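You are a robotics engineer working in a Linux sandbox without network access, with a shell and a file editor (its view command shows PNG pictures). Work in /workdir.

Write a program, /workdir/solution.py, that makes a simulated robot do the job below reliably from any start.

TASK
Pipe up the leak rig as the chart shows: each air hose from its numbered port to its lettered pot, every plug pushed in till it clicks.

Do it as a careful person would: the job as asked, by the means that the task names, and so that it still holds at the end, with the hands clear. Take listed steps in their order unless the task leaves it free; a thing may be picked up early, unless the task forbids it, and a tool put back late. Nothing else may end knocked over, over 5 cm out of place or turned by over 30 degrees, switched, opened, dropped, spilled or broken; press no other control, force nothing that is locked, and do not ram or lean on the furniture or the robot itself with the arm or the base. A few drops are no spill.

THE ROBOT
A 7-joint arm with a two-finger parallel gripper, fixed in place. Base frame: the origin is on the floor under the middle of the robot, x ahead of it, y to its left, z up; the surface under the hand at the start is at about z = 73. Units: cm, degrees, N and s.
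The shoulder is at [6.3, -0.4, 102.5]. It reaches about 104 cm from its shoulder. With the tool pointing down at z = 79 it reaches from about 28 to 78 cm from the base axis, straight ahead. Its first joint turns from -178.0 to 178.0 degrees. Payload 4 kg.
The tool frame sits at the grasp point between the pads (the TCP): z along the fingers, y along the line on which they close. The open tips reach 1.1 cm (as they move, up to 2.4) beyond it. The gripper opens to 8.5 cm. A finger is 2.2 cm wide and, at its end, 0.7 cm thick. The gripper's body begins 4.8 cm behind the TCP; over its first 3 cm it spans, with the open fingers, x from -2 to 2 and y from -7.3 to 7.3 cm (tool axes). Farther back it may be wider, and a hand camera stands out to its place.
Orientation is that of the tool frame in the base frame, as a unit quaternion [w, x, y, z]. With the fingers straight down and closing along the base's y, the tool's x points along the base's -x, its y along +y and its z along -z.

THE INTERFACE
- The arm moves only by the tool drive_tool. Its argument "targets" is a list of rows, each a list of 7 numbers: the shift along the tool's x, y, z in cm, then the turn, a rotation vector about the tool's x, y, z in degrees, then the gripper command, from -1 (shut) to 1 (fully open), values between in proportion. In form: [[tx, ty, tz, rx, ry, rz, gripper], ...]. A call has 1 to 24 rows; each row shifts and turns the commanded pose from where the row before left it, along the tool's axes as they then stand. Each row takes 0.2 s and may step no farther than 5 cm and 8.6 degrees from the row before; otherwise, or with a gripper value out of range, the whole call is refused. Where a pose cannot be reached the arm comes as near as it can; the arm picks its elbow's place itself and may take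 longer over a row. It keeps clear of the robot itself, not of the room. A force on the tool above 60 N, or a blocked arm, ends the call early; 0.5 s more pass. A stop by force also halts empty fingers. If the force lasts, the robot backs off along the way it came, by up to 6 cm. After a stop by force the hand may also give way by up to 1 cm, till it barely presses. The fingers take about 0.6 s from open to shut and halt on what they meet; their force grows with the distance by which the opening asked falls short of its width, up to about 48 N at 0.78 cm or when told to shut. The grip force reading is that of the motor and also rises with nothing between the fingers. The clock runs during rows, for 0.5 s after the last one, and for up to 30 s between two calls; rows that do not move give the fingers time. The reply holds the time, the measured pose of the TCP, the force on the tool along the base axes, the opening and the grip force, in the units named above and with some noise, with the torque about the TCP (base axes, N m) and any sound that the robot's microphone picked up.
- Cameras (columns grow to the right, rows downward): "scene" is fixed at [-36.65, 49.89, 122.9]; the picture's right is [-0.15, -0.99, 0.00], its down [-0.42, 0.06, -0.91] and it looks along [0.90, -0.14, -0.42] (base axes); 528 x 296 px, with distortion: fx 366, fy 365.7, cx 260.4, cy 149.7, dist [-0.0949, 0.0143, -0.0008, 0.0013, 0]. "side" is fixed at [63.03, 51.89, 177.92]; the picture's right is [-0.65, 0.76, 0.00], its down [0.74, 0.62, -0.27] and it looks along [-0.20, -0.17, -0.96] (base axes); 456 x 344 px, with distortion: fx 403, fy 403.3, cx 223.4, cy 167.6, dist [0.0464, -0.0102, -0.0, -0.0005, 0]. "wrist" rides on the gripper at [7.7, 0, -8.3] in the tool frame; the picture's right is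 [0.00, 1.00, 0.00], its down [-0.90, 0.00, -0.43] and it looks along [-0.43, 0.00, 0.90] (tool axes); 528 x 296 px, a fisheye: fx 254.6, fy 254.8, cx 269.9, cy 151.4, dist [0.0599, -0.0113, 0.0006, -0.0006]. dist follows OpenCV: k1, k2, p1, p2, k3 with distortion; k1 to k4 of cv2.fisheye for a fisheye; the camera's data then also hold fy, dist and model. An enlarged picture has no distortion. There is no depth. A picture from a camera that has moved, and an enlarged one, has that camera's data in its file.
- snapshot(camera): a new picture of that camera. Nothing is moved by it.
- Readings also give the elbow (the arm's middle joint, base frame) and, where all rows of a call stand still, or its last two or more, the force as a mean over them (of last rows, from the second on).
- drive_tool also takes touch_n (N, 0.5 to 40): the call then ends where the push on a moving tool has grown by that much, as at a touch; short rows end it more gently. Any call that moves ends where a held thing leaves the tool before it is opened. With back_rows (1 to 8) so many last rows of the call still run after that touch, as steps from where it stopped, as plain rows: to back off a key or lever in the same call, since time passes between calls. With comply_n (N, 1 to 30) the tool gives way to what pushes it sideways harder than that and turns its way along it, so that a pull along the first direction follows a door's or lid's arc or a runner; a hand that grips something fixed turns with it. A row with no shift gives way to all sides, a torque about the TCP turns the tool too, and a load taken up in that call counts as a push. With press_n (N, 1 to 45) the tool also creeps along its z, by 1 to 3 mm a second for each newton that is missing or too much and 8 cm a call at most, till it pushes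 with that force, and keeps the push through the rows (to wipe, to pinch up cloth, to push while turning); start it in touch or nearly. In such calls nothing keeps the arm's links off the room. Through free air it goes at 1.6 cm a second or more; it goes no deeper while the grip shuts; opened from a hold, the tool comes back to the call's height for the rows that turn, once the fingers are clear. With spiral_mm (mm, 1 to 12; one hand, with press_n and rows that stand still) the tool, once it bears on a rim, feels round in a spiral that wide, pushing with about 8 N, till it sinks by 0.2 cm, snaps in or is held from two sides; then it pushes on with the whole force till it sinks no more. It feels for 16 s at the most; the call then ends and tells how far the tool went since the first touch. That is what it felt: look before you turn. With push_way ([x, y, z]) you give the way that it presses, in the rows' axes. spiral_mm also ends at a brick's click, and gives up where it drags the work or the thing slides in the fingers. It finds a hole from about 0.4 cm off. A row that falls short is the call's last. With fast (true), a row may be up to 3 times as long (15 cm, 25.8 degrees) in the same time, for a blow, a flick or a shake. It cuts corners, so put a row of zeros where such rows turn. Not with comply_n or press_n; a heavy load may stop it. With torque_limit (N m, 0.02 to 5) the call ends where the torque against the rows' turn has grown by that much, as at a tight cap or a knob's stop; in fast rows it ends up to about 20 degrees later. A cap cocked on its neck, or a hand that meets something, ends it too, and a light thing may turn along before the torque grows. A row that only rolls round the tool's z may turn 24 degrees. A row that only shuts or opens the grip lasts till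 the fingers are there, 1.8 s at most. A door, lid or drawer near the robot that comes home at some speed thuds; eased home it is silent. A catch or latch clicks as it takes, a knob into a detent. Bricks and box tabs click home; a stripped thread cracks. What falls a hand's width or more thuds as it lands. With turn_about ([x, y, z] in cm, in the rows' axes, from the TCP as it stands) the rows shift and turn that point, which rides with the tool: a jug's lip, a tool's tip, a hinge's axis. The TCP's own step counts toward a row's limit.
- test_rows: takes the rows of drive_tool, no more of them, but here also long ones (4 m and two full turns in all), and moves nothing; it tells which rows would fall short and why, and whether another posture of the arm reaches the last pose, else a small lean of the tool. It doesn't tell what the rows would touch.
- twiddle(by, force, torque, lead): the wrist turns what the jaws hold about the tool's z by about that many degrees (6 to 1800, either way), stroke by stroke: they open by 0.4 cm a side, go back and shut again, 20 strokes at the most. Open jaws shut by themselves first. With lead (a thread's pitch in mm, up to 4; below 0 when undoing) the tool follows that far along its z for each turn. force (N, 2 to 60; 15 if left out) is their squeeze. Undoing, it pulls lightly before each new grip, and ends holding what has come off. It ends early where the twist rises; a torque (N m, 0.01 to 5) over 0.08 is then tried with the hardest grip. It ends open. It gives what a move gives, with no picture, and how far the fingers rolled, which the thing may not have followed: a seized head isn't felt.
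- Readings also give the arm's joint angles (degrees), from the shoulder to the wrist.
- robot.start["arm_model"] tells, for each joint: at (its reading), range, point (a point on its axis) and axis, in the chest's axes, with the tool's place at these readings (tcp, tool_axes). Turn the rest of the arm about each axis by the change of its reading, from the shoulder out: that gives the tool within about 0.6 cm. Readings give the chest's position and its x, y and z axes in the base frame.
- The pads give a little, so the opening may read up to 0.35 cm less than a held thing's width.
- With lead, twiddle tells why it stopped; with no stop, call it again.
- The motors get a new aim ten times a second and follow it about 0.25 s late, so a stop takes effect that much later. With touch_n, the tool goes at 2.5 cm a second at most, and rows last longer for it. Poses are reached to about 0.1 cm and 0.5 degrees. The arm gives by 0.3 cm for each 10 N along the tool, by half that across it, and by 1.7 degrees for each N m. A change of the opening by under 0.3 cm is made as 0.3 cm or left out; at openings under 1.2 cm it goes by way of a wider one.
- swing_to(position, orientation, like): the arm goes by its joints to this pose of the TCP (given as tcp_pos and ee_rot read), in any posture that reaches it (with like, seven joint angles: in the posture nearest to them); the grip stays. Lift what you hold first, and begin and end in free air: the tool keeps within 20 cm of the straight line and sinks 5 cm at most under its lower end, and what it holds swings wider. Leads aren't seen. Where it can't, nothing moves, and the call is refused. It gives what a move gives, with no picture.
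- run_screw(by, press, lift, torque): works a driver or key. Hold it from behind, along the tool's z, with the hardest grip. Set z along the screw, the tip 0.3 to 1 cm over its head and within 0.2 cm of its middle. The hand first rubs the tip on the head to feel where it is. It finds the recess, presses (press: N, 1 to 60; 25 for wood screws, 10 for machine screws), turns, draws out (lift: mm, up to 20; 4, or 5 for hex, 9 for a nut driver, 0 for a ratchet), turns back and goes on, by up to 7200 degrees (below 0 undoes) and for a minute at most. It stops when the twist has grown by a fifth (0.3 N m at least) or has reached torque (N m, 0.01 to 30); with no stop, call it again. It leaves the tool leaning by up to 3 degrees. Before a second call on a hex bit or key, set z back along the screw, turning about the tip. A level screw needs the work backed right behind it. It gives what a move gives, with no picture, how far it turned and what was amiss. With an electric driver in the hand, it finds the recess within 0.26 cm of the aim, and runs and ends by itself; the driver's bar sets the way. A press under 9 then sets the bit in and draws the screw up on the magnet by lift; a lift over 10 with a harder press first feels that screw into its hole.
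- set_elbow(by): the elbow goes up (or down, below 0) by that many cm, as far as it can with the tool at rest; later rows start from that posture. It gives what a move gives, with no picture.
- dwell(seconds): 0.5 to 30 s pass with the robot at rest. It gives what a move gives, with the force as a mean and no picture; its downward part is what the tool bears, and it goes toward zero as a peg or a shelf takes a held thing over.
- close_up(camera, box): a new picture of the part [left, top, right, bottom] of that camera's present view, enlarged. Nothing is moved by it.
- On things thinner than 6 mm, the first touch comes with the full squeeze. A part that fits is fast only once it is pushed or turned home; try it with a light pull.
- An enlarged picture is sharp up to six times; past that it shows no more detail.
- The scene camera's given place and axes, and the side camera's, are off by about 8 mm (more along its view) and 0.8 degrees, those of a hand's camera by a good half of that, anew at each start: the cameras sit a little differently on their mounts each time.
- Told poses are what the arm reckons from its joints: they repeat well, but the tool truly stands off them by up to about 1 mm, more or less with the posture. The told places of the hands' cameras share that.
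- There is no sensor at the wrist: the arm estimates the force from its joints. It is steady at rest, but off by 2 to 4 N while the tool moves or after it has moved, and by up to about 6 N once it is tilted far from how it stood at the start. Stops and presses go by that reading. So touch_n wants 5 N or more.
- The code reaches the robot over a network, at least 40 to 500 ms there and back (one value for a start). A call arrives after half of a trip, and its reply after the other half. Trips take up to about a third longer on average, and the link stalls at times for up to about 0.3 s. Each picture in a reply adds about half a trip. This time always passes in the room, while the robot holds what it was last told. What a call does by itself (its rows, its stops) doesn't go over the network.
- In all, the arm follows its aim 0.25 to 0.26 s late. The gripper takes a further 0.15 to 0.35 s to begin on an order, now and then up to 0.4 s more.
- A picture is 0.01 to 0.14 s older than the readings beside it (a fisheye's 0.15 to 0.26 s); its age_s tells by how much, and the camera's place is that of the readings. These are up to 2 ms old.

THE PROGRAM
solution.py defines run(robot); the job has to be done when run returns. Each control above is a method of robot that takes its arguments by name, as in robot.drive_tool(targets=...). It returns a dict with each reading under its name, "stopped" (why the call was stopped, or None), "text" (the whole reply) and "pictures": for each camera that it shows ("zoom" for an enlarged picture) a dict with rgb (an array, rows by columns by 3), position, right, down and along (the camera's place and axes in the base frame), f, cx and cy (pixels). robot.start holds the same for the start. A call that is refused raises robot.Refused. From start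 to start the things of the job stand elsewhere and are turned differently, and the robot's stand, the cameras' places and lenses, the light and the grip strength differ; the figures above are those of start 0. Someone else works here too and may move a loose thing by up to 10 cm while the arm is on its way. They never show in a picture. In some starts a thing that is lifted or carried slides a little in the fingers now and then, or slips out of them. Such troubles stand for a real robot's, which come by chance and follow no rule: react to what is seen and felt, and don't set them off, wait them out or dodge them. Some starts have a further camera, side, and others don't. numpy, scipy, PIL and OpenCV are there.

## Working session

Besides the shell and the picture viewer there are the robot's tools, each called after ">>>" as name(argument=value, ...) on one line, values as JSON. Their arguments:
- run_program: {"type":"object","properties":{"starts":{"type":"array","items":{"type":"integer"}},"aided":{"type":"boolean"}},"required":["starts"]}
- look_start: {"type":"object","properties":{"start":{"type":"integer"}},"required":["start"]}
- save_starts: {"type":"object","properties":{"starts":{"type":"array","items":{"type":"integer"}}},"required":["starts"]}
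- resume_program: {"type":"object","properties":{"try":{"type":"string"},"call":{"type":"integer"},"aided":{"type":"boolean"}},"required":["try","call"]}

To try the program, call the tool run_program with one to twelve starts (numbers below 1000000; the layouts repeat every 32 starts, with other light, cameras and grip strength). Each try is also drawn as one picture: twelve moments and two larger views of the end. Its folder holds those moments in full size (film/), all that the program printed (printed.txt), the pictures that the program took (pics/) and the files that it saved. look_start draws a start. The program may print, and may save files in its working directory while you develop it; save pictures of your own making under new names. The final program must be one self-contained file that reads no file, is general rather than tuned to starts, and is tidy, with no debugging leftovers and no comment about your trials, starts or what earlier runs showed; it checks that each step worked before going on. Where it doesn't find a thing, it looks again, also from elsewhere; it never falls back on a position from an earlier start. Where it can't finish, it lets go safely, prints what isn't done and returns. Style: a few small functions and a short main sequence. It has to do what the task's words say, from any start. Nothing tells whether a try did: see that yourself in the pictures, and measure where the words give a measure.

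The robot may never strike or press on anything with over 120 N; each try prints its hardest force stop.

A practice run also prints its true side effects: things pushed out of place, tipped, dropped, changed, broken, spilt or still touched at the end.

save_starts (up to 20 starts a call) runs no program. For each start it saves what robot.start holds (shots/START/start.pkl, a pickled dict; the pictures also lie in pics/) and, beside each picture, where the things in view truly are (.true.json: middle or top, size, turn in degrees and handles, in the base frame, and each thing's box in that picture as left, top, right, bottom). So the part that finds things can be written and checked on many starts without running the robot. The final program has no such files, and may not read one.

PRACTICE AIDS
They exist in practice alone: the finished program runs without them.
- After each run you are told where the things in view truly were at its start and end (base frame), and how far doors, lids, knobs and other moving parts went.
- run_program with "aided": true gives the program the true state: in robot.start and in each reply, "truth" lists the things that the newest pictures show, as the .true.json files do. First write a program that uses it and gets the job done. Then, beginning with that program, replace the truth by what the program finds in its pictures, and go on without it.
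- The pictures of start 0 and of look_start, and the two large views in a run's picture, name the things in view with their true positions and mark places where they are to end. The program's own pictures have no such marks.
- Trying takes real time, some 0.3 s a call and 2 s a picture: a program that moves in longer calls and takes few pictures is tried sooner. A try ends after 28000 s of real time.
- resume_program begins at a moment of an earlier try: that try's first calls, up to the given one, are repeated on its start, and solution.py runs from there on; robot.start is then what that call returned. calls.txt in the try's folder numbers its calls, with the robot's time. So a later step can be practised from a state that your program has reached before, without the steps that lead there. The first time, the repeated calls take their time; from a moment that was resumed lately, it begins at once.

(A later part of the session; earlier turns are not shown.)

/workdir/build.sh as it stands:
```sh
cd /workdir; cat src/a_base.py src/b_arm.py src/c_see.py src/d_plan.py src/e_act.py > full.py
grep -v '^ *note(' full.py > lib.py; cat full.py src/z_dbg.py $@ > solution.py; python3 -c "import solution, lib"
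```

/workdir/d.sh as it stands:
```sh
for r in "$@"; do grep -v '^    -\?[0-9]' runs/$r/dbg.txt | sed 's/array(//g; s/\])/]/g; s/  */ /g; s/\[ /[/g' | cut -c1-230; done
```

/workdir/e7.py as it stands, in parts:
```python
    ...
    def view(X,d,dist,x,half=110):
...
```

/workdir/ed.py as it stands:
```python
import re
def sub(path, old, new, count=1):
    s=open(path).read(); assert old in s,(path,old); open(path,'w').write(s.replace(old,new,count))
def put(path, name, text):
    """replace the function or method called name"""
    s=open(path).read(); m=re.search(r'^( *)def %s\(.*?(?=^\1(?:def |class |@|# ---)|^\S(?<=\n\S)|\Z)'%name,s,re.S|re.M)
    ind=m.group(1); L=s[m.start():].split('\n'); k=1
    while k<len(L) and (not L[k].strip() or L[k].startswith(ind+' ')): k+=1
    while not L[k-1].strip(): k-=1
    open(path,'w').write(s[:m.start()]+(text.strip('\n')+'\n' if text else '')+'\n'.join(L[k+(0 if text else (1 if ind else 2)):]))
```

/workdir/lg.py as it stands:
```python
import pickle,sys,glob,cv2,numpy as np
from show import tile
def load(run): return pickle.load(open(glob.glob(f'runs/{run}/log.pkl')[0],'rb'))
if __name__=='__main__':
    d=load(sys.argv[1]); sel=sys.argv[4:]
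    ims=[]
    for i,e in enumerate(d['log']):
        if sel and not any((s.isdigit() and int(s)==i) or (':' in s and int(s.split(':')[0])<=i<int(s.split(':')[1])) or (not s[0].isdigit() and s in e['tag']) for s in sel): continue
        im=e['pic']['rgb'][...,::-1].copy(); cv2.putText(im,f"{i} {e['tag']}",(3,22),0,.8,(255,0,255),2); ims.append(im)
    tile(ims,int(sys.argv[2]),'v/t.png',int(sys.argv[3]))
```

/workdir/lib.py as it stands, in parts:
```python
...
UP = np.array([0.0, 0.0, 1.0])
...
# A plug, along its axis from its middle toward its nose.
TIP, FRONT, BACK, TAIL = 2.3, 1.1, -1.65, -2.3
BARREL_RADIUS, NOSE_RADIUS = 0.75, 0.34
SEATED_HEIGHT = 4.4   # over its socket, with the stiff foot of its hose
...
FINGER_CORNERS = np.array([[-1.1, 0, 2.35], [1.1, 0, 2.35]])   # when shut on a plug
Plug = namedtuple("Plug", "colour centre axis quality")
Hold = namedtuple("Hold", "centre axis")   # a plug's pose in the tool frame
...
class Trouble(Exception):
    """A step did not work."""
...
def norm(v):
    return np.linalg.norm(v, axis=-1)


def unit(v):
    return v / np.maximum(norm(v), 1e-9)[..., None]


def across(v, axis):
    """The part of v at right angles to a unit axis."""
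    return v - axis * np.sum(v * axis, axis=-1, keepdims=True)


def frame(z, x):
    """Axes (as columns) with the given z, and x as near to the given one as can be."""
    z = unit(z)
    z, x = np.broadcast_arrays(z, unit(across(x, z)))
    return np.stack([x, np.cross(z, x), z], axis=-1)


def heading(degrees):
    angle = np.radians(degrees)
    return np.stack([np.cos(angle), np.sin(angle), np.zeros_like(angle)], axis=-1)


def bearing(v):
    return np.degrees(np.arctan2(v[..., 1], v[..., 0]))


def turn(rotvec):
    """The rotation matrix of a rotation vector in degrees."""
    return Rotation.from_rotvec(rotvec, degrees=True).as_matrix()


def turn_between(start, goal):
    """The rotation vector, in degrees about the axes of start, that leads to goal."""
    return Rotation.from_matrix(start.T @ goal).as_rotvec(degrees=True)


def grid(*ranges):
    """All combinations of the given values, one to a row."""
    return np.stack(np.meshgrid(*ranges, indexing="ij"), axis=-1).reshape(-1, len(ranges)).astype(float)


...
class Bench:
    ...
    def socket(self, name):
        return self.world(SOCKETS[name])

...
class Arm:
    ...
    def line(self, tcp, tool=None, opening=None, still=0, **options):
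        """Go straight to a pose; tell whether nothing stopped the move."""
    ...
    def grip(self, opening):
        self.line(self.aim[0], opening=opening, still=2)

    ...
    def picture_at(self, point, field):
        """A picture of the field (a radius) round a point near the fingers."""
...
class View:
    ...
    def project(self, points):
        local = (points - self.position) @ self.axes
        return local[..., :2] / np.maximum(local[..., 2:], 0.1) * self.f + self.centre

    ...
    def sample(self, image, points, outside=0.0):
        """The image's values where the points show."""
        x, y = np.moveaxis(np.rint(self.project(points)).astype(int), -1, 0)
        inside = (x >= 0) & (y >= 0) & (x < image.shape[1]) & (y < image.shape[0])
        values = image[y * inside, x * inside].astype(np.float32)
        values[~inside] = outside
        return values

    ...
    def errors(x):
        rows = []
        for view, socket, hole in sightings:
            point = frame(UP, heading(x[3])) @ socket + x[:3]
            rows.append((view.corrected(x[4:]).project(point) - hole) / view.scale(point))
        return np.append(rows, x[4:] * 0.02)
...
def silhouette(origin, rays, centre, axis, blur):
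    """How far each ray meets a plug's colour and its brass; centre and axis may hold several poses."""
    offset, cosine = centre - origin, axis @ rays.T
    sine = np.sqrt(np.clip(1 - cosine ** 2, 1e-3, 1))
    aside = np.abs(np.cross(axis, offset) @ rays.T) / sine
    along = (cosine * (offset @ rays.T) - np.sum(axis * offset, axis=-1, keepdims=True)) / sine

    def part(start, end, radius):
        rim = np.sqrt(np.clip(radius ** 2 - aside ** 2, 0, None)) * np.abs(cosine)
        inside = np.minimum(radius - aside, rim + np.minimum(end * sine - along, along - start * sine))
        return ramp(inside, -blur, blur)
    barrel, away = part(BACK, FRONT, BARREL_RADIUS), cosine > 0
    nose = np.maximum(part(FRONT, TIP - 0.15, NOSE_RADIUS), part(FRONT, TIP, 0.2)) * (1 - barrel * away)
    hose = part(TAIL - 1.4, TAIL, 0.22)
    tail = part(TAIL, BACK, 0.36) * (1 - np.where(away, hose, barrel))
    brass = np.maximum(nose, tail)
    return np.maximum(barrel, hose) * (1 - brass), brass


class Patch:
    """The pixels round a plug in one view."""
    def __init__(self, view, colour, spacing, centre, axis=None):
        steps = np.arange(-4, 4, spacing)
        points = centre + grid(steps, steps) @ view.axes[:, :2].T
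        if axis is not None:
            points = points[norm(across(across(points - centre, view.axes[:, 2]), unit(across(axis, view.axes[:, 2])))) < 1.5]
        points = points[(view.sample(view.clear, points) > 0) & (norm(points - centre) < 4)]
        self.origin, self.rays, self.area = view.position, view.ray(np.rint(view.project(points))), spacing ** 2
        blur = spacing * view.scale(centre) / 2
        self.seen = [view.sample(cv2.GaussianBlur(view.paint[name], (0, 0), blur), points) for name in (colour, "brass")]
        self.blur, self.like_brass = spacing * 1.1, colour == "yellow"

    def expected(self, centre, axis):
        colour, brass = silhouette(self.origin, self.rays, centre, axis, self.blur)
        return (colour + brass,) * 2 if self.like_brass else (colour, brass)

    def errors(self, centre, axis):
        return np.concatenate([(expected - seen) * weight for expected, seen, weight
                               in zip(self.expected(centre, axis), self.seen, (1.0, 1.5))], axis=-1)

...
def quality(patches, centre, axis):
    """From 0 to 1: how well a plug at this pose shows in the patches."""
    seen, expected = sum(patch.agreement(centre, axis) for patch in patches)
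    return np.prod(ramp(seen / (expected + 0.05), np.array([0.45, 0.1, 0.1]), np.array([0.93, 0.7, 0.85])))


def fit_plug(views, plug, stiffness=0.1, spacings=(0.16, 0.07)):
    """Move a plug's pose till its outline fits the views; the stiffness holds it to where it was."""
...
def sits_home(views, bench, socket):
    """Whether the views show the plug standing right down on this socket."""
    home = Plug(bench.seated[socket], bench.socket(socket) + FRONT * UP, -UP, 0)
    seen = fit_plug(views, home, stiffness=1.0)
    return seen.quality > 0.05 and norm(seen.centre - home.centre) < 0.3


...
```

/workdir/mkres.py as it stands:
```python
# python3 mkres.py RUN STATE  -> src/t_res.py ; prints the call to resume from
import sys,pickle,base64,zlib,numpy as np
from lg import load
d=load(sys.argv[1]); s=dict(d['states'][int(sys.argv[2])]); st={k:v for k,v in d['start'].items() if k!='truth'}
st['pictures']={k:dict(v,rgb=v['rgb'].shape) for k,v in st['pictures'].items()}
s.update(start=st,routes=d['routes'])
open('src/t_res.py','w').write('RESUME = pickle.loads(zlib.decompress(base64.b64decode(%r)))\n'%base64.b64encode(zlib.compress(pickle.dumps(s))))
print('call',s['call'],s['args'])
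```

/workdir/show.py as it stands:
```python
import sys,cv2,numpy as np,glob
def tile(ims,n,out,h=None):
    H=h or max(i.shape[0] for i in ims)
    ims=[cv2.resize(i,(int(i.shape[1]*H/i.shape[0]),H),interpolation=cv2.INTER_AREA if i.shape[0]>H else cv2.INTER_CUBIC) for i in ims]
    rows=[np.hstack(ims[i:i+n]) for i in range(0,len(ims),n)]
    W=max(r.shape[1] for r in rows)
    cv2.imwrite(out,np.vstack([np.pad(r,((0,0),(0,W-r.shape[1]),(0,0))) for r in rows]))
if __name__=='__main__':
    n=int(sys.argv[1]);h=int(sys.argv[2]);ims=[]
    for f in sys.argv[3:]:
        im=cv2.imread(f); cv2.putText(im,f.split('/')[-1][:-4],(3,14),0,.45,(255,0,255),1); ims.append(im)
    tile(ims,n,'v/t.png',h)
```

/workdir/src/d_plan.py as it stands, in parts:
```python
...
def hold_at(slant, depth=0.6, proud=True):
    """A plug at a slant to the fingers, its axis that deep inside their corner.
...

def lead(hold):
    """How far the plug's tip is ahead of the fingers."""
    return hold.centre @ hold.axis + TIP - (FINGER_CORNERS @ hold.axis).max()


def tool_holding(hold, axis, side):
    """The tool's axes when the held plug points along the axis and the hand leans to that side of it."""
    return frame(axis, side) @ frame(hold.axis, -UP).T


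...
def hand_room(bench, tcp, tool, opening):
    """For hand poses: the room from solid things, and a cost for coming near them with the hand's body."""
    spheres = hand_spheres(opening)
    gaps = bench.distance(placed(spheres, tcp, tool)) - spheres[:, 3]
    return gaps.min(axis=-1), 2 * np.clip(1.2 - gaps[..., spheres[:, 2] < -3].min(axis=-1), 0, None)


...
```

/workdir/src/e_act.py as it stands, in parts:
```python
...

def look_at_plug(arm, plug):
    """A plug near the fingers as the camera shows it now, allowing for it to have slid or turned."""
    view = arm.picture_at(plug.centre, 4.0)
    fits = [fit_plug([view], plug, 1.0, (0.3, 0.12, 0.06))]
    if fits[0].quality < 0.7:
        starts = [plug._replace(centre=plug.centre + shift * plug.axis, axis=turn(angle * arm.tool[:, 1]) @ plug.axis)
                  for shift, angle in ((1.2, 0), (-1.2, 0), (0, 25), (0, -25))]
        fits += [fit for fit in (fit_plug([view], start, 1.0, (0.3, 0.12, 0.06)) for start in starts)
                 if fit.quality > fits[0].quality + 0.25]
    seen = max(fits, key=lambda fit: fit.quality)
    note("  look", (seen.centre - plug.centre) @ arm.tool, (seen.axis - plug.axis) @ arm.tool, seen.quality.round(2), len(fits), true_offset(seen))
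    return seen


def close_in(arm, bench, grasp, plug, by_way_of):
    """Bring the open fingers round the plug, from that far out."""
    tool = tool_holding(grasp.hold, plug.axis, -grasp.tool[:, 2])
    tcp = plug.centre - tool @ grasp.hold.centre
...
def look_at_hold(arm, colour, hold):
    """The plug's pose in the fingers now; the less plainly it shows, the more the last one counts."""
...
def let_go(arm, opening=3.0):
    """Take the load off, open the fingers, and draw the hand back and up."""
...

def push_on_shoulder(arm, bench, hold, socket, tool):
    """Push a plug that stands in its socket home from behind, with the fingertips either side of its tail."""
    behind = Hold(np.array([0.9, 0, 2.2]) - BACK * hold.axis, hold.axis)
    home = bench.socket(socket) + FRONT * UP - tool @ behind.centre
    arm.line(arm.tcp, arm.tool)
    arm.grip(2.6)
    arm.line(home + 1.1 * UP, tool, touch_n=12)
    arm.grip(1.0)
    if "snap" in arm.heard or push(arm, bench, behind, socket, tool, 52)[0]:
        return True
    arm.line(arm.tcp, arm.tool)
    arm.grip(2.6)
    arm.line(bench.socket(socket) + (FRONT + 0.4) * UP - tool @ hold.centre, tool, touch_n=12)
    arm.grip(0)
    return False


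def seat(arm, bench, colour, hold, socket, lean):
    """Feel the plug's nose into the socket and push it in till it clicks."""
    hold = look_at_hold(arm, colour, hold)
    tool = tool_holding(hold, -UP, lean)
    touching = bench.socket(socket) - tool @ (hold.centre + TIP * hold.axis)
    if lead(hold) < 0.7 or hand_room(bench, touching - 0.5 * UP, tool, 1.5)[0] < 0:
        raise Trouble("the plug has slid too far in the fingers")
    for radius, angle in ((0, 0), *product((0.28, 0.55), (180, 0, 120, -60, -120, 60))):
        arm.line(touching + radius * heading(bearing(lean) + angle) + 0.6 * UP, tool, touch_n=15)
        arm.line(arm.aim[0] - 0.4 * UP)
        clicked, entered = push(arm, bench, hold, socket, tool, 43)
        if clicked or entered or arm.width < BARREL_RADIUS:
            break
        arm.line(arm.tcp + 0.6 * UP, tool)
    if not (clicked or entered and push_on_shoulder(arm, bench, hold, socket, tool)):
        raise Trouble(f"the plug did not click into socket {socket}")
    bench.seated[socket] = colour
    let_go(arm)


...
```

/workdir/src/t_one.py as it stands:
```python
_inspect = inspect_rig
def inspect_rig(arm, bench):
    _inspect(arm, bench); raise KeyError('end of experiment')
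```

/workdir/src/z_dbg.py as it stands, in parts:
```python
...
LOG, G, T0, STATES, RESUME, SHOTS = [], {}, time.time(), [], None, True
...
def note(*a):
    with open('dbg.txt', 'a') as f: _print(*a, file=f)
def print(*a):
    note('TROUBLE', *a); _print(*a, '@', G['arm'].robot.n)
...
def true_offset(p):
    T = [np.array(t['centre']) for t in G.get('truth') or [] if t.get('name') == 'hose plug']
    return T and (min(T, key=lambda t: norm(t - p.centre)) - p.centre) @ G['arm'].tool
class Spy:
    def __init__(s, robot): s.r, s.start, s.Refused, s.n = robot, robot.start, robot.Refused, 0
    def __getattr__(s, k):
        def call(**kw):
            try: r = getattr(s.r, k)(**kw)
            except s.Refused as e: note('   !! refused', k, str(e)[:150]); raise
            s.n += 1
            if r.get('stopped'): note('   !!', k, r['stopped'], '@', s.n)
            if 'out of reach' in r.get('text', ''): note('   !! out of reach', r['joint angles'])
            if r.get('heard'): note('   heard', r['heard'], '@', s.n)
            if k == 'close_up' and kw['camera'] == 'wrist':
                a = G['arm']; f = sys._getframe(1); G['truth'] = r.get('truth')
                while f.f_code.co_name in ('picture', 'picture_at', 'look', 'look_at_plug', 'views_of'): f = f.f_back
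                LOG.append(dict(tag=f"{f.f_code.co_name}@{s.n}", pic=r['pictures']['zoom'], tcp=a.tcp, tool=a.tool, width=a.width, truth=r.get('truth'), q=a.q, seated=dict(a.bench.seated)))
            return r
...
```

View /workdir/v/t.png

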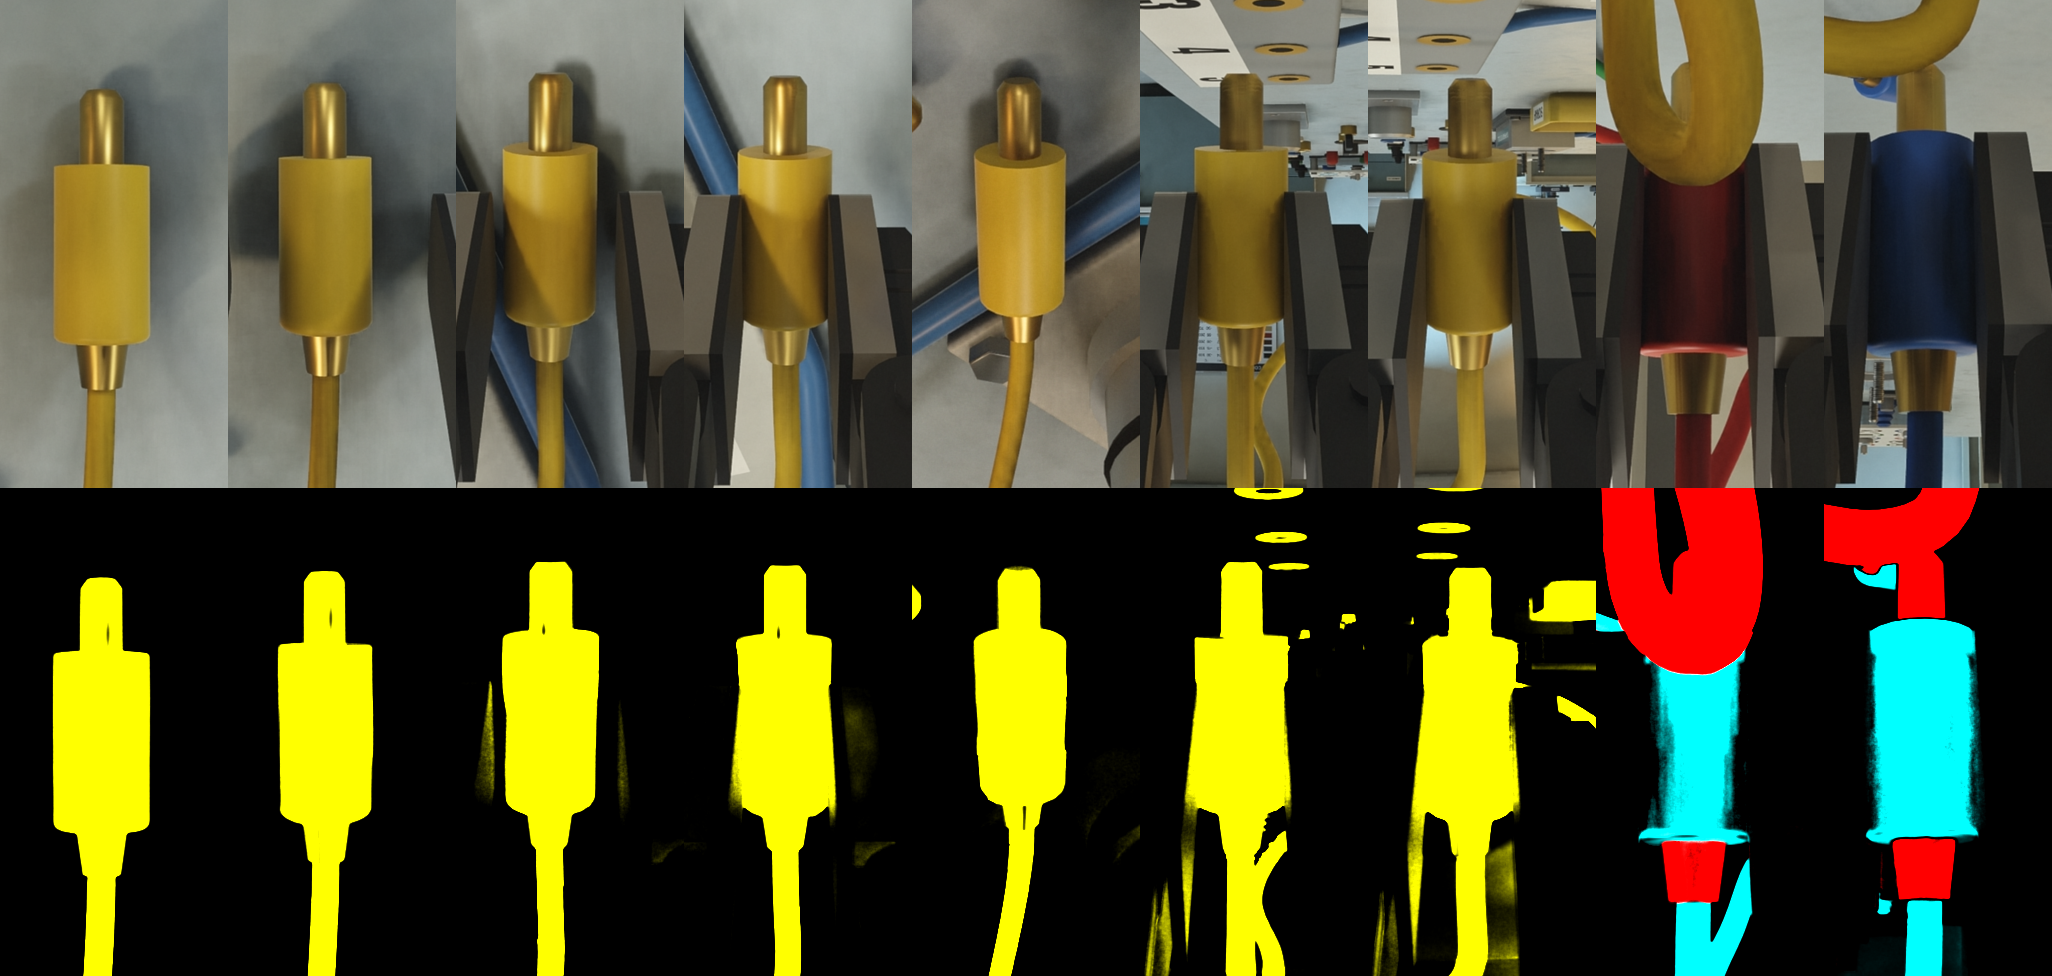

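```bash
cd /workdir && cat > v1.py <<'E'
from dev import *
import pickle
S=pickle.load(open('close.pkl','rb'))
ims=[]
for k in (0,5,57,9):
    s=S[k]; v=s['view']; p=s['plug']; pat=Patch(v,p.colour,.04,p.centre,p.axis); row=[]
    for dt in (-20,-15,-10,-5,0,5):
        t=np.radians(s['tilt']+dt)
        pose=lambda x:(p.centre+x[:3], heading(bearing(p.axis)+x[3]*20)*np.sin(t)-UP*np.cos(t))
        f=least_squares(lambda x:pat.errors(*pose(x)),np.zeros(4)); row.append((dt,round(f.cost,1),round(float(f.x[:3]@v.axes[:,2]),2)))
        if dt in(0,-10):
            e=pat.expected(*pose(f.x))[0]-pat.seen[0]; im=np.full(v.rgb.shape,128,np.uint8)
            for (x,y),val in zip(v.project(pat.origin+pat.rays*10).astype(int),e): im[y-1:y+2,x-1:x+2]=np.clip(128+val*200,0,255)
            ims.append(im[20:-20,150:-150])
    print(row)
tile(ims,8,'v/t.png',600)
E
python3 v1.py
```

```text
[(-20, np.float64(281.6), -0.04), (-15, np.float64(215.9), -0.03), (-10, np.float64(149.0), -0.04), (-5, np.float64(116.9), -0.05), (0, np.float64(135.3), 0.01), (5, np.float64(174.3), 0.01)]
[(-20, np.float64(253.9), 0.05), (-15, np.float64(193.6), 0.06), (-10, np.float64(197.3), -0.03), (-5, np.float64(217.0), -0.03), (0, np.float64(243.3), -0.0), (5, np.float64(290.6), -0.07)]
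[(-20, np.float64(385.8), -0.04), (-15, np.float64(381.1), 0.03), (-10, np.float64(368.3), 0.06), (-5, np.float64(365.3), 0.03), (0, np.float64(372.9), -0.06), (5, np.float64(398.3), -0.26)]
[(-20, np.float64(1035.9), -0.34), (-15, np.float64(943.8), -0.14), (-10, np.float64(880.7), -0.1), (-5, np.float64(837.8), -0.05), (0, np.float64(831.3), 0.01), (5, np.float64(860.9), 0.04)]
```

View /workdir/v/t.png

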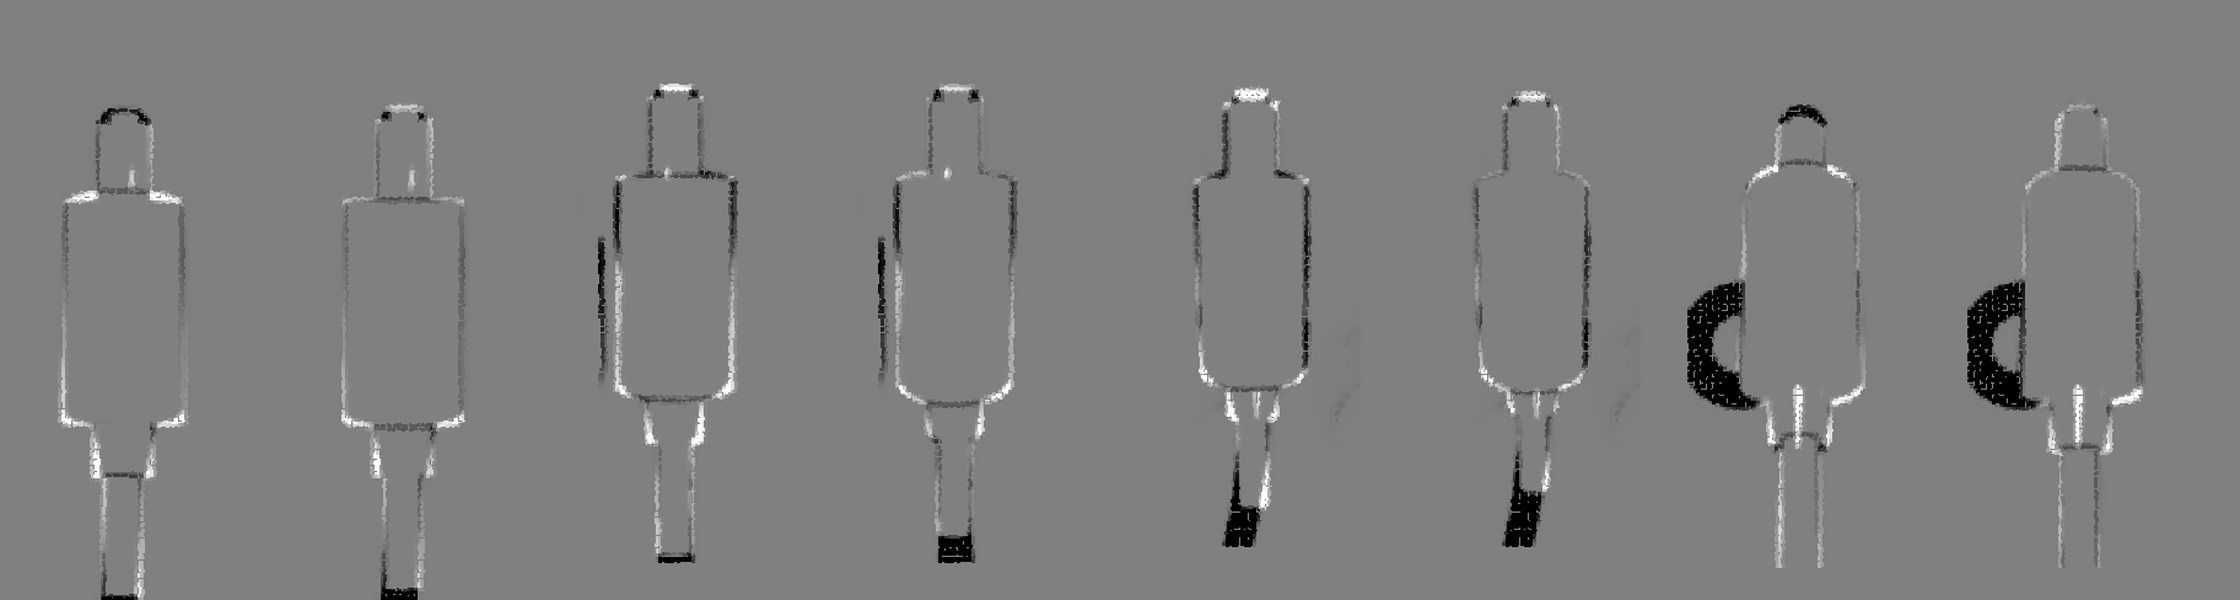

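```bash
cd /workdir && cat > e2.py <<'E'
from ed import *
C='src/c_see.py'
sub(C,'''    barrel, away = part(BACK, FRONT, BARREL_RADIUS), cosine > 0
    nose = np.maximum(part(FRONT, TIP - 0.15, NOSE_RADIUS), part(FRONT, TIP, 0.2)) * (1 - barrel * away)
    hose = part(TAIL - 1.4, TAIL, 0.22)
    tail = part(TAIL, BACK, 0.36) * (1 - np.where(away, hose, barrel))
    brass = np.maximum(nose, tail)
    return np.maximum(barrel, hose) * (1 - brass), brass
''','''    barrel = np.maximum(part(BACK + 0.08, FRONT, BARREL_RADIUS), part(BACK, FRONT, 0.62))
    nose = np.maximum(part(FRONT, TIP - 0.12, NOSE_RADIUS), part(FRONT, TIP, 0.24))
    tail = np.maximum(part(TAIL + 0.33, BACK, 0.37), part(TAIL, BACK, 0.31))
    hose, away = part(TAIL - 2.2, TAIL, 0.22), cosine > 0
    brass = np.maximum(np.minimum(nose, 1 - barrel * away), np.minimum(tail, 1 - np.where(away, hose, barrel)))
    return np.minimum(barrel + nose + tail + hose, 1) - brass, brass
''')
sub(C,'''        points = centre + grid(steps, steps) @ view.axes[:, :2].T
        if axis is not None:
            points = points[norm(across(across(points - centre, view.axes[:, 2]), unit(across(axis, view.axes[:, 2])))) < 1.5]
        points = points[(view.sample(view.clear, points) > 0) & (norm(points - centre) < 4)]
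''','''        flat = grid(steps, steps)
        if axis is not None:
            shown = axis @ view.axes[:, :2]
            flat = flat[(norm(across(flat, unit(shown))) < 1.5) & (flat @ unit(shown) > TAIL * norm(shown) - 1)]
        points = centre + flat[norm(flat) < 4] @ view.axes[:, :2].T
        points = points[view.sample(view.clear, points) > 0]
''')
sub('src/a_base.py','2.3, 1.1, -1.65, -2.3','2.3, 1.1, -1.6, -2.3')
sub('src/a_base.py','0.75, 0.34','0.75, 0.33')
E
python3 e2.py; sh build.sh; cat > shape2.py <<'E'
from dev import *
import lib,pickle
A=pickle.load(open('close.pkl','rb'))
for st in (.1,.5,1.):
  for S in ([s for s in A if s['tilt']>20],[s for s in A if s['tilt']<=20]):
    E=[];Q=[]
    for s in S:
        f=fit_plug([s['view']],s['plug'],st,(.3,.12,.06)); E.append(np.degrees(np.arccos(-f.axis[2]))-s['tilt']); Q.append(f.quality)
    E=np.array(E); y=np.array([s['plug'].colour=='yellow' for s in S])
    print(st,'yellow',E[y].round(),'\nothers',E[~y].round(),np.sqrt(np.mean(E[y]**2)).round(2),np.sqrt(np.mean(E[~y]**2)).round(2),np.array(Q)[~y].round(1))
E
python3 shape2.py
```

```text
0.1 yellow [ 8.  5. -1.  6.  5.  2. -4. -3. -1. 10. 12. -4.  1. -0. -3. -2. -0. -2. -1. -4. -5.  4. -4.] 
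others [-2. -3.  2. -1.  1.  1.  1. -0.  2. -0. -0. -0.  2.  0.  0. -1. -0.  1. -1.  1.  0.  1.] 4.83 1.22 [1.  1.  1.  0.9 1.  1.  1.  1.  1.  1.  0.8 1.  0.9 1.  0.9 1.  1.  1.  1.  0.9 1.  1. ]
0.1 yellow [-7. -8.  1. 11. -8.  3.] 
others [-1. -0. 59.  6.  1.  2. 20. -1.] 7.12 22.23 [0.9 1.  0.  0.9 0.3 0.4 0.8 1. ]
0.5 yellow [ -1.   1.  -2.  -2.   0. -13.  -3.  -3.   0.  -1.   0.  -3.   1.   0.  -2.  -2.  -2.  -2.  -0.  -4.  -3.   0.  -4.] 
others [-2. -2.  2. -1.  0.  1.  1.  1.  2. -1. -0.  0.  2.  0.  1. -0.  1.  1. -0.  2.  0.  1.] 3.29 1.22 [1.  1.  1.  0.9 1.  1.  1.  1.  1.  1.  0.8 1.  0.9 1.  0.9 1.  1.  1.  1.  0.9 1.  1. ]
0.5 yellow [-7. -8.  1. -1. -7.  2.] 
others [-1. -0. 16.  6.  1.  2. 20. -1.] 5.2 9.16 [1.  1.  0.5 0.9 0.3 0.4 0.9 1. ]
1.0 yellow [ -2.  -4.  -5.  -3. -12. -13.  -2.  -2.   1.  -1.   0.  -3.   1.   0.  -1.  -2.  -4.  -1.   0.  -4.  -3.  -6.  -3.] 
others [-2. -1.  2. -1.  0.  2.  1.  1.  2. -1. -0.  0.  3.  1.  1. -0.  1.  1.  0.  2.  0.  2.] 4.56 1.42 [1.  1.  1.  0.9 1.  1.  1.  1.  1.  1.  0.8 1.  0.9 1.  0.9 1.  1.  1.  1.  0.9 1.  1. ]
1.0 yellow [-6. -7.  2. -1. -7.  2.] 
others [-0.  0. 16.  7.  1.  2. 19. -0.] 4.92 9.07 [1.  1.  0.5 0.9 0.3 0.4 0.9 1. ]
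```

```bash
cd /workdir && cat > e3.py <<'E'
from ed import *
C='src/c_see.py'
put(C,'fit_plug','''
def fit_plug(views, plug, stiffness=0.1, spacings=(0.16, 0.07), nod=0.1):
    """Move a plug's pose till its outline fits the views.

    The stiffness holds it to where it was; nod does that for its tilt toward the first camera."""
    sideways = frame(plug.axis, np.cross(plug.axis, plug.centre - views[0].position))[:, :2]
    x, weights = np.zeros(5), np.array([stiffness] * 4 + [nod])

    def pose(x):
        return plug.centre + x[:3], unit(plug.axis + sideways @ x[3:] / 2)
    for spacing in spacings:
        patches = [Patch(view, plug.colour, spacing, *pose(x)) for view in views]
        x = least_squares(lambda x: np.concatenate([*[p.errors(*pose(x)) * spacing for p in patches], x * weights]),
                          x, max_nfev=15, ftol=1e-4).x
    return Plug(plug.colour, *pose(x), quality(patches, *pose(x)))
''')
sub(C,'fit_plug(views, home, stiffness=1.0)','fit_plug(views, home, stiffness=1.0, nod=1.0)')
E
python3 e3.py; sh build.sh; cat > shape2.py <<'E'
from dev import *
import lib,pickle
A=pickle.load(open('close.pkl','rb'))
S=[s for s in A if s['tilt']>20 and s['view'].opening<1.6]
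y=np.array([s['plug'].colour=='yellow' for s in S])
for nod in (.5,1.,1.5):
  for dt in (0,10,-10):
    E=[];D=[]
    for s in S:
        t=np.radians(s['tilt']+dt); p=s['plug']; p=p._replace(centre=s['c'],axis=heading(bearing(p.axis))*np.sin(t)-UP*np.cos(t))
        f=fit_plug([s['view']],p,1.,(.3,.12,.06),nod); E.append(np.degrees(np.arccos(-f.axis[2]))-s['tilt']); D.append((f.centre-s['c'])@s['view'].axes[:,2])
    E=np.array(E)
    print(nod,dt,'yellow',E[y].round(),'others',E[~y].round())
print(np.array(D))
E
python3 shape2.py
```

```text
0.5 0 yellow [-1.  1. -1. -0.  1. -0. -1.] others [ 2.  0.  1.  1. -0.  2.  0.  0.  1.  1.]
0.5 10 yellow [ 3.  3.  1. 11.  3.  4.  1.] others [3. 2. 3. 2. 1. 3. 1. 2. 2. 2.]
0.5 -10 yellow [-3. -4. -2. -2. -1. -2. -2.] others [ 0. -1. -0.  0. -1.  0. -1. -0.  0. -0.]
1.0 0 yellow [-0. -0. -0. -0.  1. -0. -0.] others [ 1.  0.  1.  1. -0.  1.  0.  0.  1.  1.]
1.0 10 yellow [ 6.  5.  4. 11.  6.  6.  4.] others [5. 4. 5. 5. 3. 6. 4. 4. 5. 5.]
1.0 -10 yellow [-6. -6. -4. -5. -4. -6. -4.] others [-2. -3. -2. -2. -3. -2. -2. -2. -2. -2.]
1.5 0 yellow [-0. -1. -0. -0.  0. -0. -0.] others [ 1.  0.  1.  1. -0.  1.  0.  0.  1.  1.]
1.5 10 yellow [ 8.  6.  7. 11.  7.  8.  6.] others [7. 6. 6. 6. 5. 7. 6. 6. 6. 6.]
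1.5 -10 yellow [ -7. -11.  -6.  -7.  -6.  -7.  -6.] others [-4. -6. -5. -4. -6. -4. -4. -4. -4. -5.]
[ 0.05 -0.01 -0.05 -0.09 -0.04  0.04 -0.15 -0.09 -0.08 -0.11 -0.04 -0.06 -0.11 -0.08 -0.11 -0.08 -0.07]
```

```bash
cd /workdir && cat > e4.py <<'E'
from ed import *
E,D='src/e_act.py','src/d_plan.py'
put(E,'look_at_plug','''
def look_at_plug(arm, plug):
    """A plug near the fingers as the camera shows it now; only a plain sight may change its tilt."""
    view = arm.picture_at(plug.centre, 4.0)

    def fit(shift, angle, nod):
        start = plug._replace(centre=plug.centre + shift * plug.axis, axis=turn(angle * arm.tool[:, 1]) @ plug.axis)
        return fit_plug([view], start, 1.0, (0.3, 0.12, 0.06), nod)
    seen = fit(0, 0, 0.7)
    if seen.quality < 0.95:
        seen = fit(0, 0, 3.0)
    if seen.quality < 0.7:
        other = max((fit(*start, 1.0) for start in ((1.2, 0), (-1.2, 0), (0, 25), (0, -25))), key=lambda p: p.quality)
        seen = other if other.quality > seen.quality + 0.25 else seen
    note("  look", (seen.centre - plug.centre) @ arm.tool, (seen.axis - plug.axis) @ arm.tool, seen.quality.round(2), true_offset(seen))
    return seen
''')
put(E,'push','''
def push(arm, hold, mouth, lean, at_rest, limit):
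    """Push straight down, giving way sideways, up to a click or that force; return how deep the nose is."""
    tool = tool_holding(hold, -UP, lean)
    for _ in range(25):
        force, depth = arm.force - at_rest, (mouth - arm.tcp - arm.tool @ tip_of(hold))[2]
        note("   ", depth.round(2), force.round(1), arm.heard, arm.width)
        if "snap" in arm.heard or force[2] > limit or depth > 1.8:
            break
        step = 0.04 * force * [1, 1, 0] - UP * (0.2 if force[2] < 12 else 0.3)
        if not arm.line(arm.aim[0] + step, arm.aim[1] @ turn(turn_between(arm.tool, tool)), still=2):
            break
    return depth


def feel_for_hole(arm, bench, hold, mouth, lean):
    """Try the nose on the socket, allowing for the plug to have turned; return its hold and the force at rest."""
    for aside, angle in product((0, 0.25, -0.25), (0, 6, -6, 12, -12)):
        guess = pivoted(hold, angle)
        tool = tool_holding(guess, -UP, lean)
        touching = mouth - tool @ tip_of(guess) + aside * tool[:, 1]
        if hand_room(bench, touching - 0.5 * UP, tool, 1.5)[0] < 0 or arm.width < BARREL_RADIUS:
            continue
        arm.line(touching + 0.6 * UP, tool, touch_n=15)
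        arm.line(arm.aim[0] - 0.45 * UP, still=3)
        at_rest = arm.force
        touch, depth = (push(arm, guess, mouth, lean, at_rest, limit) for limit in (2.5, 12))
        if depth > min(touch + 0.09, 0.55):
            return guess, at_rest
        arm.line(arm.tcp + 0.6 * UP, tool)
    raise Trouble("the plug did not find the hole")


def rock(arm, bench, hold, mouth, lean, at_rest):
    """If the nose jams in the hole, tilt the hand about it till it goes on; return the hold that this shows."""
    for angle in (0, 5, -5, 10, -10, 0):
        guess = pivoted(hold, angle, about=TIP)
        tool = tool_holding(guess, -UP, lean)
        if hand_room(bench, mouth - tool @ tip_of(guess) - 0.5 * UP, tool, 1.5)[0] > 0:
            note("   rock", angle)
            arm.line(arm.aim[0] + (arm.aim[1] - tool) @ tip_of(guess), tool, still=2)
            if push(arm, guess, mouth, lean, at_rest, 18) > 0.58:
                break
    return guess
''')
put(E,'push_on_shoulder','''
def push_on_shoulder(arm, hold, mouth, lean):
    """Push a plug that stands in its socket home from behind, with the fingertips either side of its tail."""
    axis = max(hold.axis, hold_at(50).axis, key=lambda axis: axis[2])
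    behind = Hold(np.array([0.9, 0, 2.2]) - BACK * axis, axis)
    tool = tool_holding(behind, -UP, lean)
    arm.trail = []
    arm.line(arm.tcp, arm.tool)
    arm.grip(2.6)
    arm.line(mouth + (FRONT + 1.1) * UP - tool @ behind.centre, tool, touch_n=12)
    arm.grip(1.0)
    arm.line(arm.aim[0] - 0.2 * UP, still=3)
    push(arm, behind, mouth, lean, arm.force, 52)
''')
put(E,'seat','''
def seat(arm, bench, colour, hold, socket, lean):
    """Feel the plug's nose into the socket and push it in till it clicks."""
    hold, mouth, arm.heard = look_at_hold(arm, colour, hold), bench.socket(socket), ""
    if lead(hold) < 0.7:
        raise Trouble("the plug has slid too far back in the fingers")
    hold, at_rest = feel_for_hole(arm, bench, hold, mouth, lean)
    hold = rock(arm, bench, hold, mouth, lean, at_rest)
    depth = push(arm, hold, mouth, lean, at_rest, 43)
    if "snap" not in arm.heard and depth > 0.65:
        bench.last_seen[colour] = mouth
        push_on_shoulder(arm, hold, mouth, lean)
    if "snap" not in arm.heard:
        raise Trouble("the plug did not click")
    bench.seated[socket] = colour
    let_go(arm)
''')
sub(E,'''        bench.last_seen[colour] = mouth
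        push_on_shoulder(arm, hold, mouth, lean)
    if "snap" not in arm.heard:
''','''        push_on_shoulder(arm, hold, mouth, lean)
    if "snap" not in arm.heard:
        bench.last_seen[colour] = bench.last_seen[colour] if arm.trail else mouth
''')
sub(D,'''def lead(hold):
    """How far the plug's tip is ahead of the fingers."""
    return hold.centre @ hold.axis + TIP - (FINGER_CORNERS @ hold.axis).max()
''','''def pivoted(hold, angle, about=0.0):
    """The hold with the plug turned between the pads, about a point of its axis."""
    axis = turn([0, angle, 0]) @ hold.axis
    return Hold(hold.centre + about * (hold.axis - axis), axis)


def tip_of(hold):
    return hold.centre + TIP * hold.axis


def lead(hold):
    """How far the plug's tip is ahead of the fingers."""
    return ((tip_of(hold) - FINGER_CORNERS) @ hold.axis).min()
''')
sub('src/z_dbg.py','''    T = [np.array(t['centre']) for t in G.get('truth') or [] if t.get('name') == 'hose plug']
    return T and (min(T, key=lambda t: norm(t - p.centre)) - p.centre) @ G['arm'].tool
''','''    T = [t for t in G.get('truth') or [] if t.get('name') == 'hose plug']
    t = T and min(T, key=lambda t: norm(t['centre'] - p.centre))
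    return T and f"true {(t['centre'] - p.centre) @ G['arm'].tool} tilt {t.get('tilt')} vs {np.degrees(np.arccos(abs(p.axis[2]))):.0f}"
''')
E
python3 e4.py; cat > pushes.py <<'E'
import sys,re,glob
for f in sorted(glob.glob(f'runs/{sys.argv[1]}*/dbg.txt')):
    print(f); out=''; last=None
    for l in open(f):
        m=re.match(r'    (-?[\d.]+) \[ *(\S+) +(\S+) +(\S+) *\] (\S*)',l)
        if m:
            if l!=last: out+=(' |' if m[2]==m[3]==m[4]=='0.' else f' {m[1][:4].lstrip("0")}/{float(m[4]):.0f}'+('*' if m[5] and not m[5][0].isdigit() else ''))
            last=l
        elif l.startswith('   rock') and l.split()[1]!='0': out+=' R'+l.split()[1]
        elif re.match(r'(red|blue|green|black|yellow) \w ',l):
            if '/' in out: print(out)
            out=' '.join(l.split()[:2])
    print(out)
E
sed -i "s/grep -v '^    -\\\\?\[0-9\]'/grep -v -e '^    -\\\\?[0-9]' -e 'rock 0' -e 'carry shift \\\\[0. 0. 0.'/" d.sh; cat d.sh; sh build.sh src/t_res.py src/t_one.py
```

```text
for r in "$@"; do grep -v -e '^    -\?[0-9]' -e 'rock 0' -e 'carry shift \[0. 0. 0.' runs/$r/dbg.txt | sed 's/array(//g; s/\])/]/g; s/  */ /g; s/\[ /[/g' | cut -c1-230; done
```

>>> resume_program(try="018_start0", call=131, aided=true)

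```text
start 0: the program ran to its end; ended at 404 s after 75 calls; force stops 0; side effects: none; picture: runs/025_start0/film.png
truly, at the start (base frame, cm): air hose middle [21.2, 58.3, 73.3]; hose plug middle [24.6, 49.2, 73.7], turned 48.0 degrees; hose plug middle [28.2, 51.6, 73.7], turned 57.0 degrees; air hose middle [65.4, 17.0, 73.3]; hose plug middle [56.2, 20.2, 73.7], turned -134.0 degrees; hose plug middle [58.5, 23.9, 73.7], turned 91.0 degrees; air hose middle [23.5, 65.1, 73.3]; hose plug middle [29.4, 57.5, 73.7], turned 83.0 degrees; hose plug middle [32.2, 60.9, 73.7], turned -158.0 degrees; air hose middle [81.0, 27.7, 73.3]; hose plug middle [71.6, 30.0, 73.7], turned -169.0 degrees; hose plug middle [73.6, 33.9, 73.7], turned 75.0 degrees; air hose middle [30.7, 70.4, 73.3]; hose plug middle [35.8, 62.2, 73.7], turned 83.0 degrees; hose plug middle [38.9, 65.3, 73.7], turned 162.0 degrees
truly, at the end (base frame, cm): air hose middle [21.2, 58.3, 73.3]; hose plug middle [24.6, 49.2, 73.7], turned 48.0 degrees; hose plug middle [28.2, 51.6, 73.7], turned 57.0 degrees; air hose middle [46.7, 37.8, 83.9]; hose plug middle [55.8, 41.7, 80.1], turned -56.0 degrees; hose plug middle [38.2, 41.0, 78.1], turned 146.0 degrees; air hose middle [23.5, 65.1, 73.3]; hose plug middle [29.4, 57.5, 73.7], turned 83.0 degrees; hose plug middle [32.2, 60.9, 73.7], turned -158.0 degrees; air hose middle [81.0, 27.7, 73.3]; hose plug middle [71.6, 30.0, 73.7], turned -169.0 degrees; hose plug middle [73.6, 33.9, 73.7], turned 75.0 degrees; air hose middle [30.7, 70.4, 73.3]; hose plug middle [35.8, 62.2, 73.7], turned 83.0 degrees; hose plug middle [38.9, 65.3, 73.7], turned 162.0 degrees; hose chart middle [55.4, 74.0, 86.3], turned -29.0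 degrees
seated D2 goes 1 real 122
```

```bash
cd /workdir && sh d.sh 025_start0; python3 pushes.py 025; python3 mkres.py 018_start5 3; sh build.sh src/t_res.py src/t_one.py
```

```text
== state 0 call 131 t=268 real=0
yellow 2 [([25.86, 9.91, 0.95], [0.76, -0.59, -0.27], 1.0)] (58, 3.4, -0.11, [0.3, -1. ], 1.0, 3.2, [31., 67., -0., 49., 19., 67., -124.])
 look [0. 0.05 -0.04] [0.01 -0. -0.01] 1.0 true [-0.09 -0.1 0.05] tilt 76 vs 75
 short [0.06 0.03 0.04] [0.4 1.6 -0.5]
 look [0.01 0.01 -0.02] [0.03 0. -0.05] 1.0 true [-0.1 -0.12 0.08] tilt 76 vs 78
 look [-0.01 0.06 0.02] [0.02 -0. -0.03] 1.0 true [-0.01 -0.09 -0.02] tilt 77 vs 77
 lean [-1. -0.08 0. ] far end [6. 13. 6.05] [80. 64. 0. 71. 49. 88. 38.] 1.3
 look [-0.06 -0.02 -0.13] [-0.01 0.01 0.02] 0.99 true [-0.01 0.02 0.1 ] tilt 1 vs 1
 heard snap @ 187
 home D [0.02 -0.06 -0.08] [-0. -0. -1.] 0.83
 home 2 [0.04 0. -0.08] [-0.01 0. -1. ] 0.97
runs/025_start0/dbg.txt
yellow 2 | .04/-0 .21/2 .26/5 .33/8 .38/10 .61/10 .61/11 .66/14 .66/14 .72/19 .76/22 .79/27 1.24/27*
call 205 ('yellow', '2', 'D')
```

```bash
cd /workdir && sh build.sh
```

```text
(no output)
```

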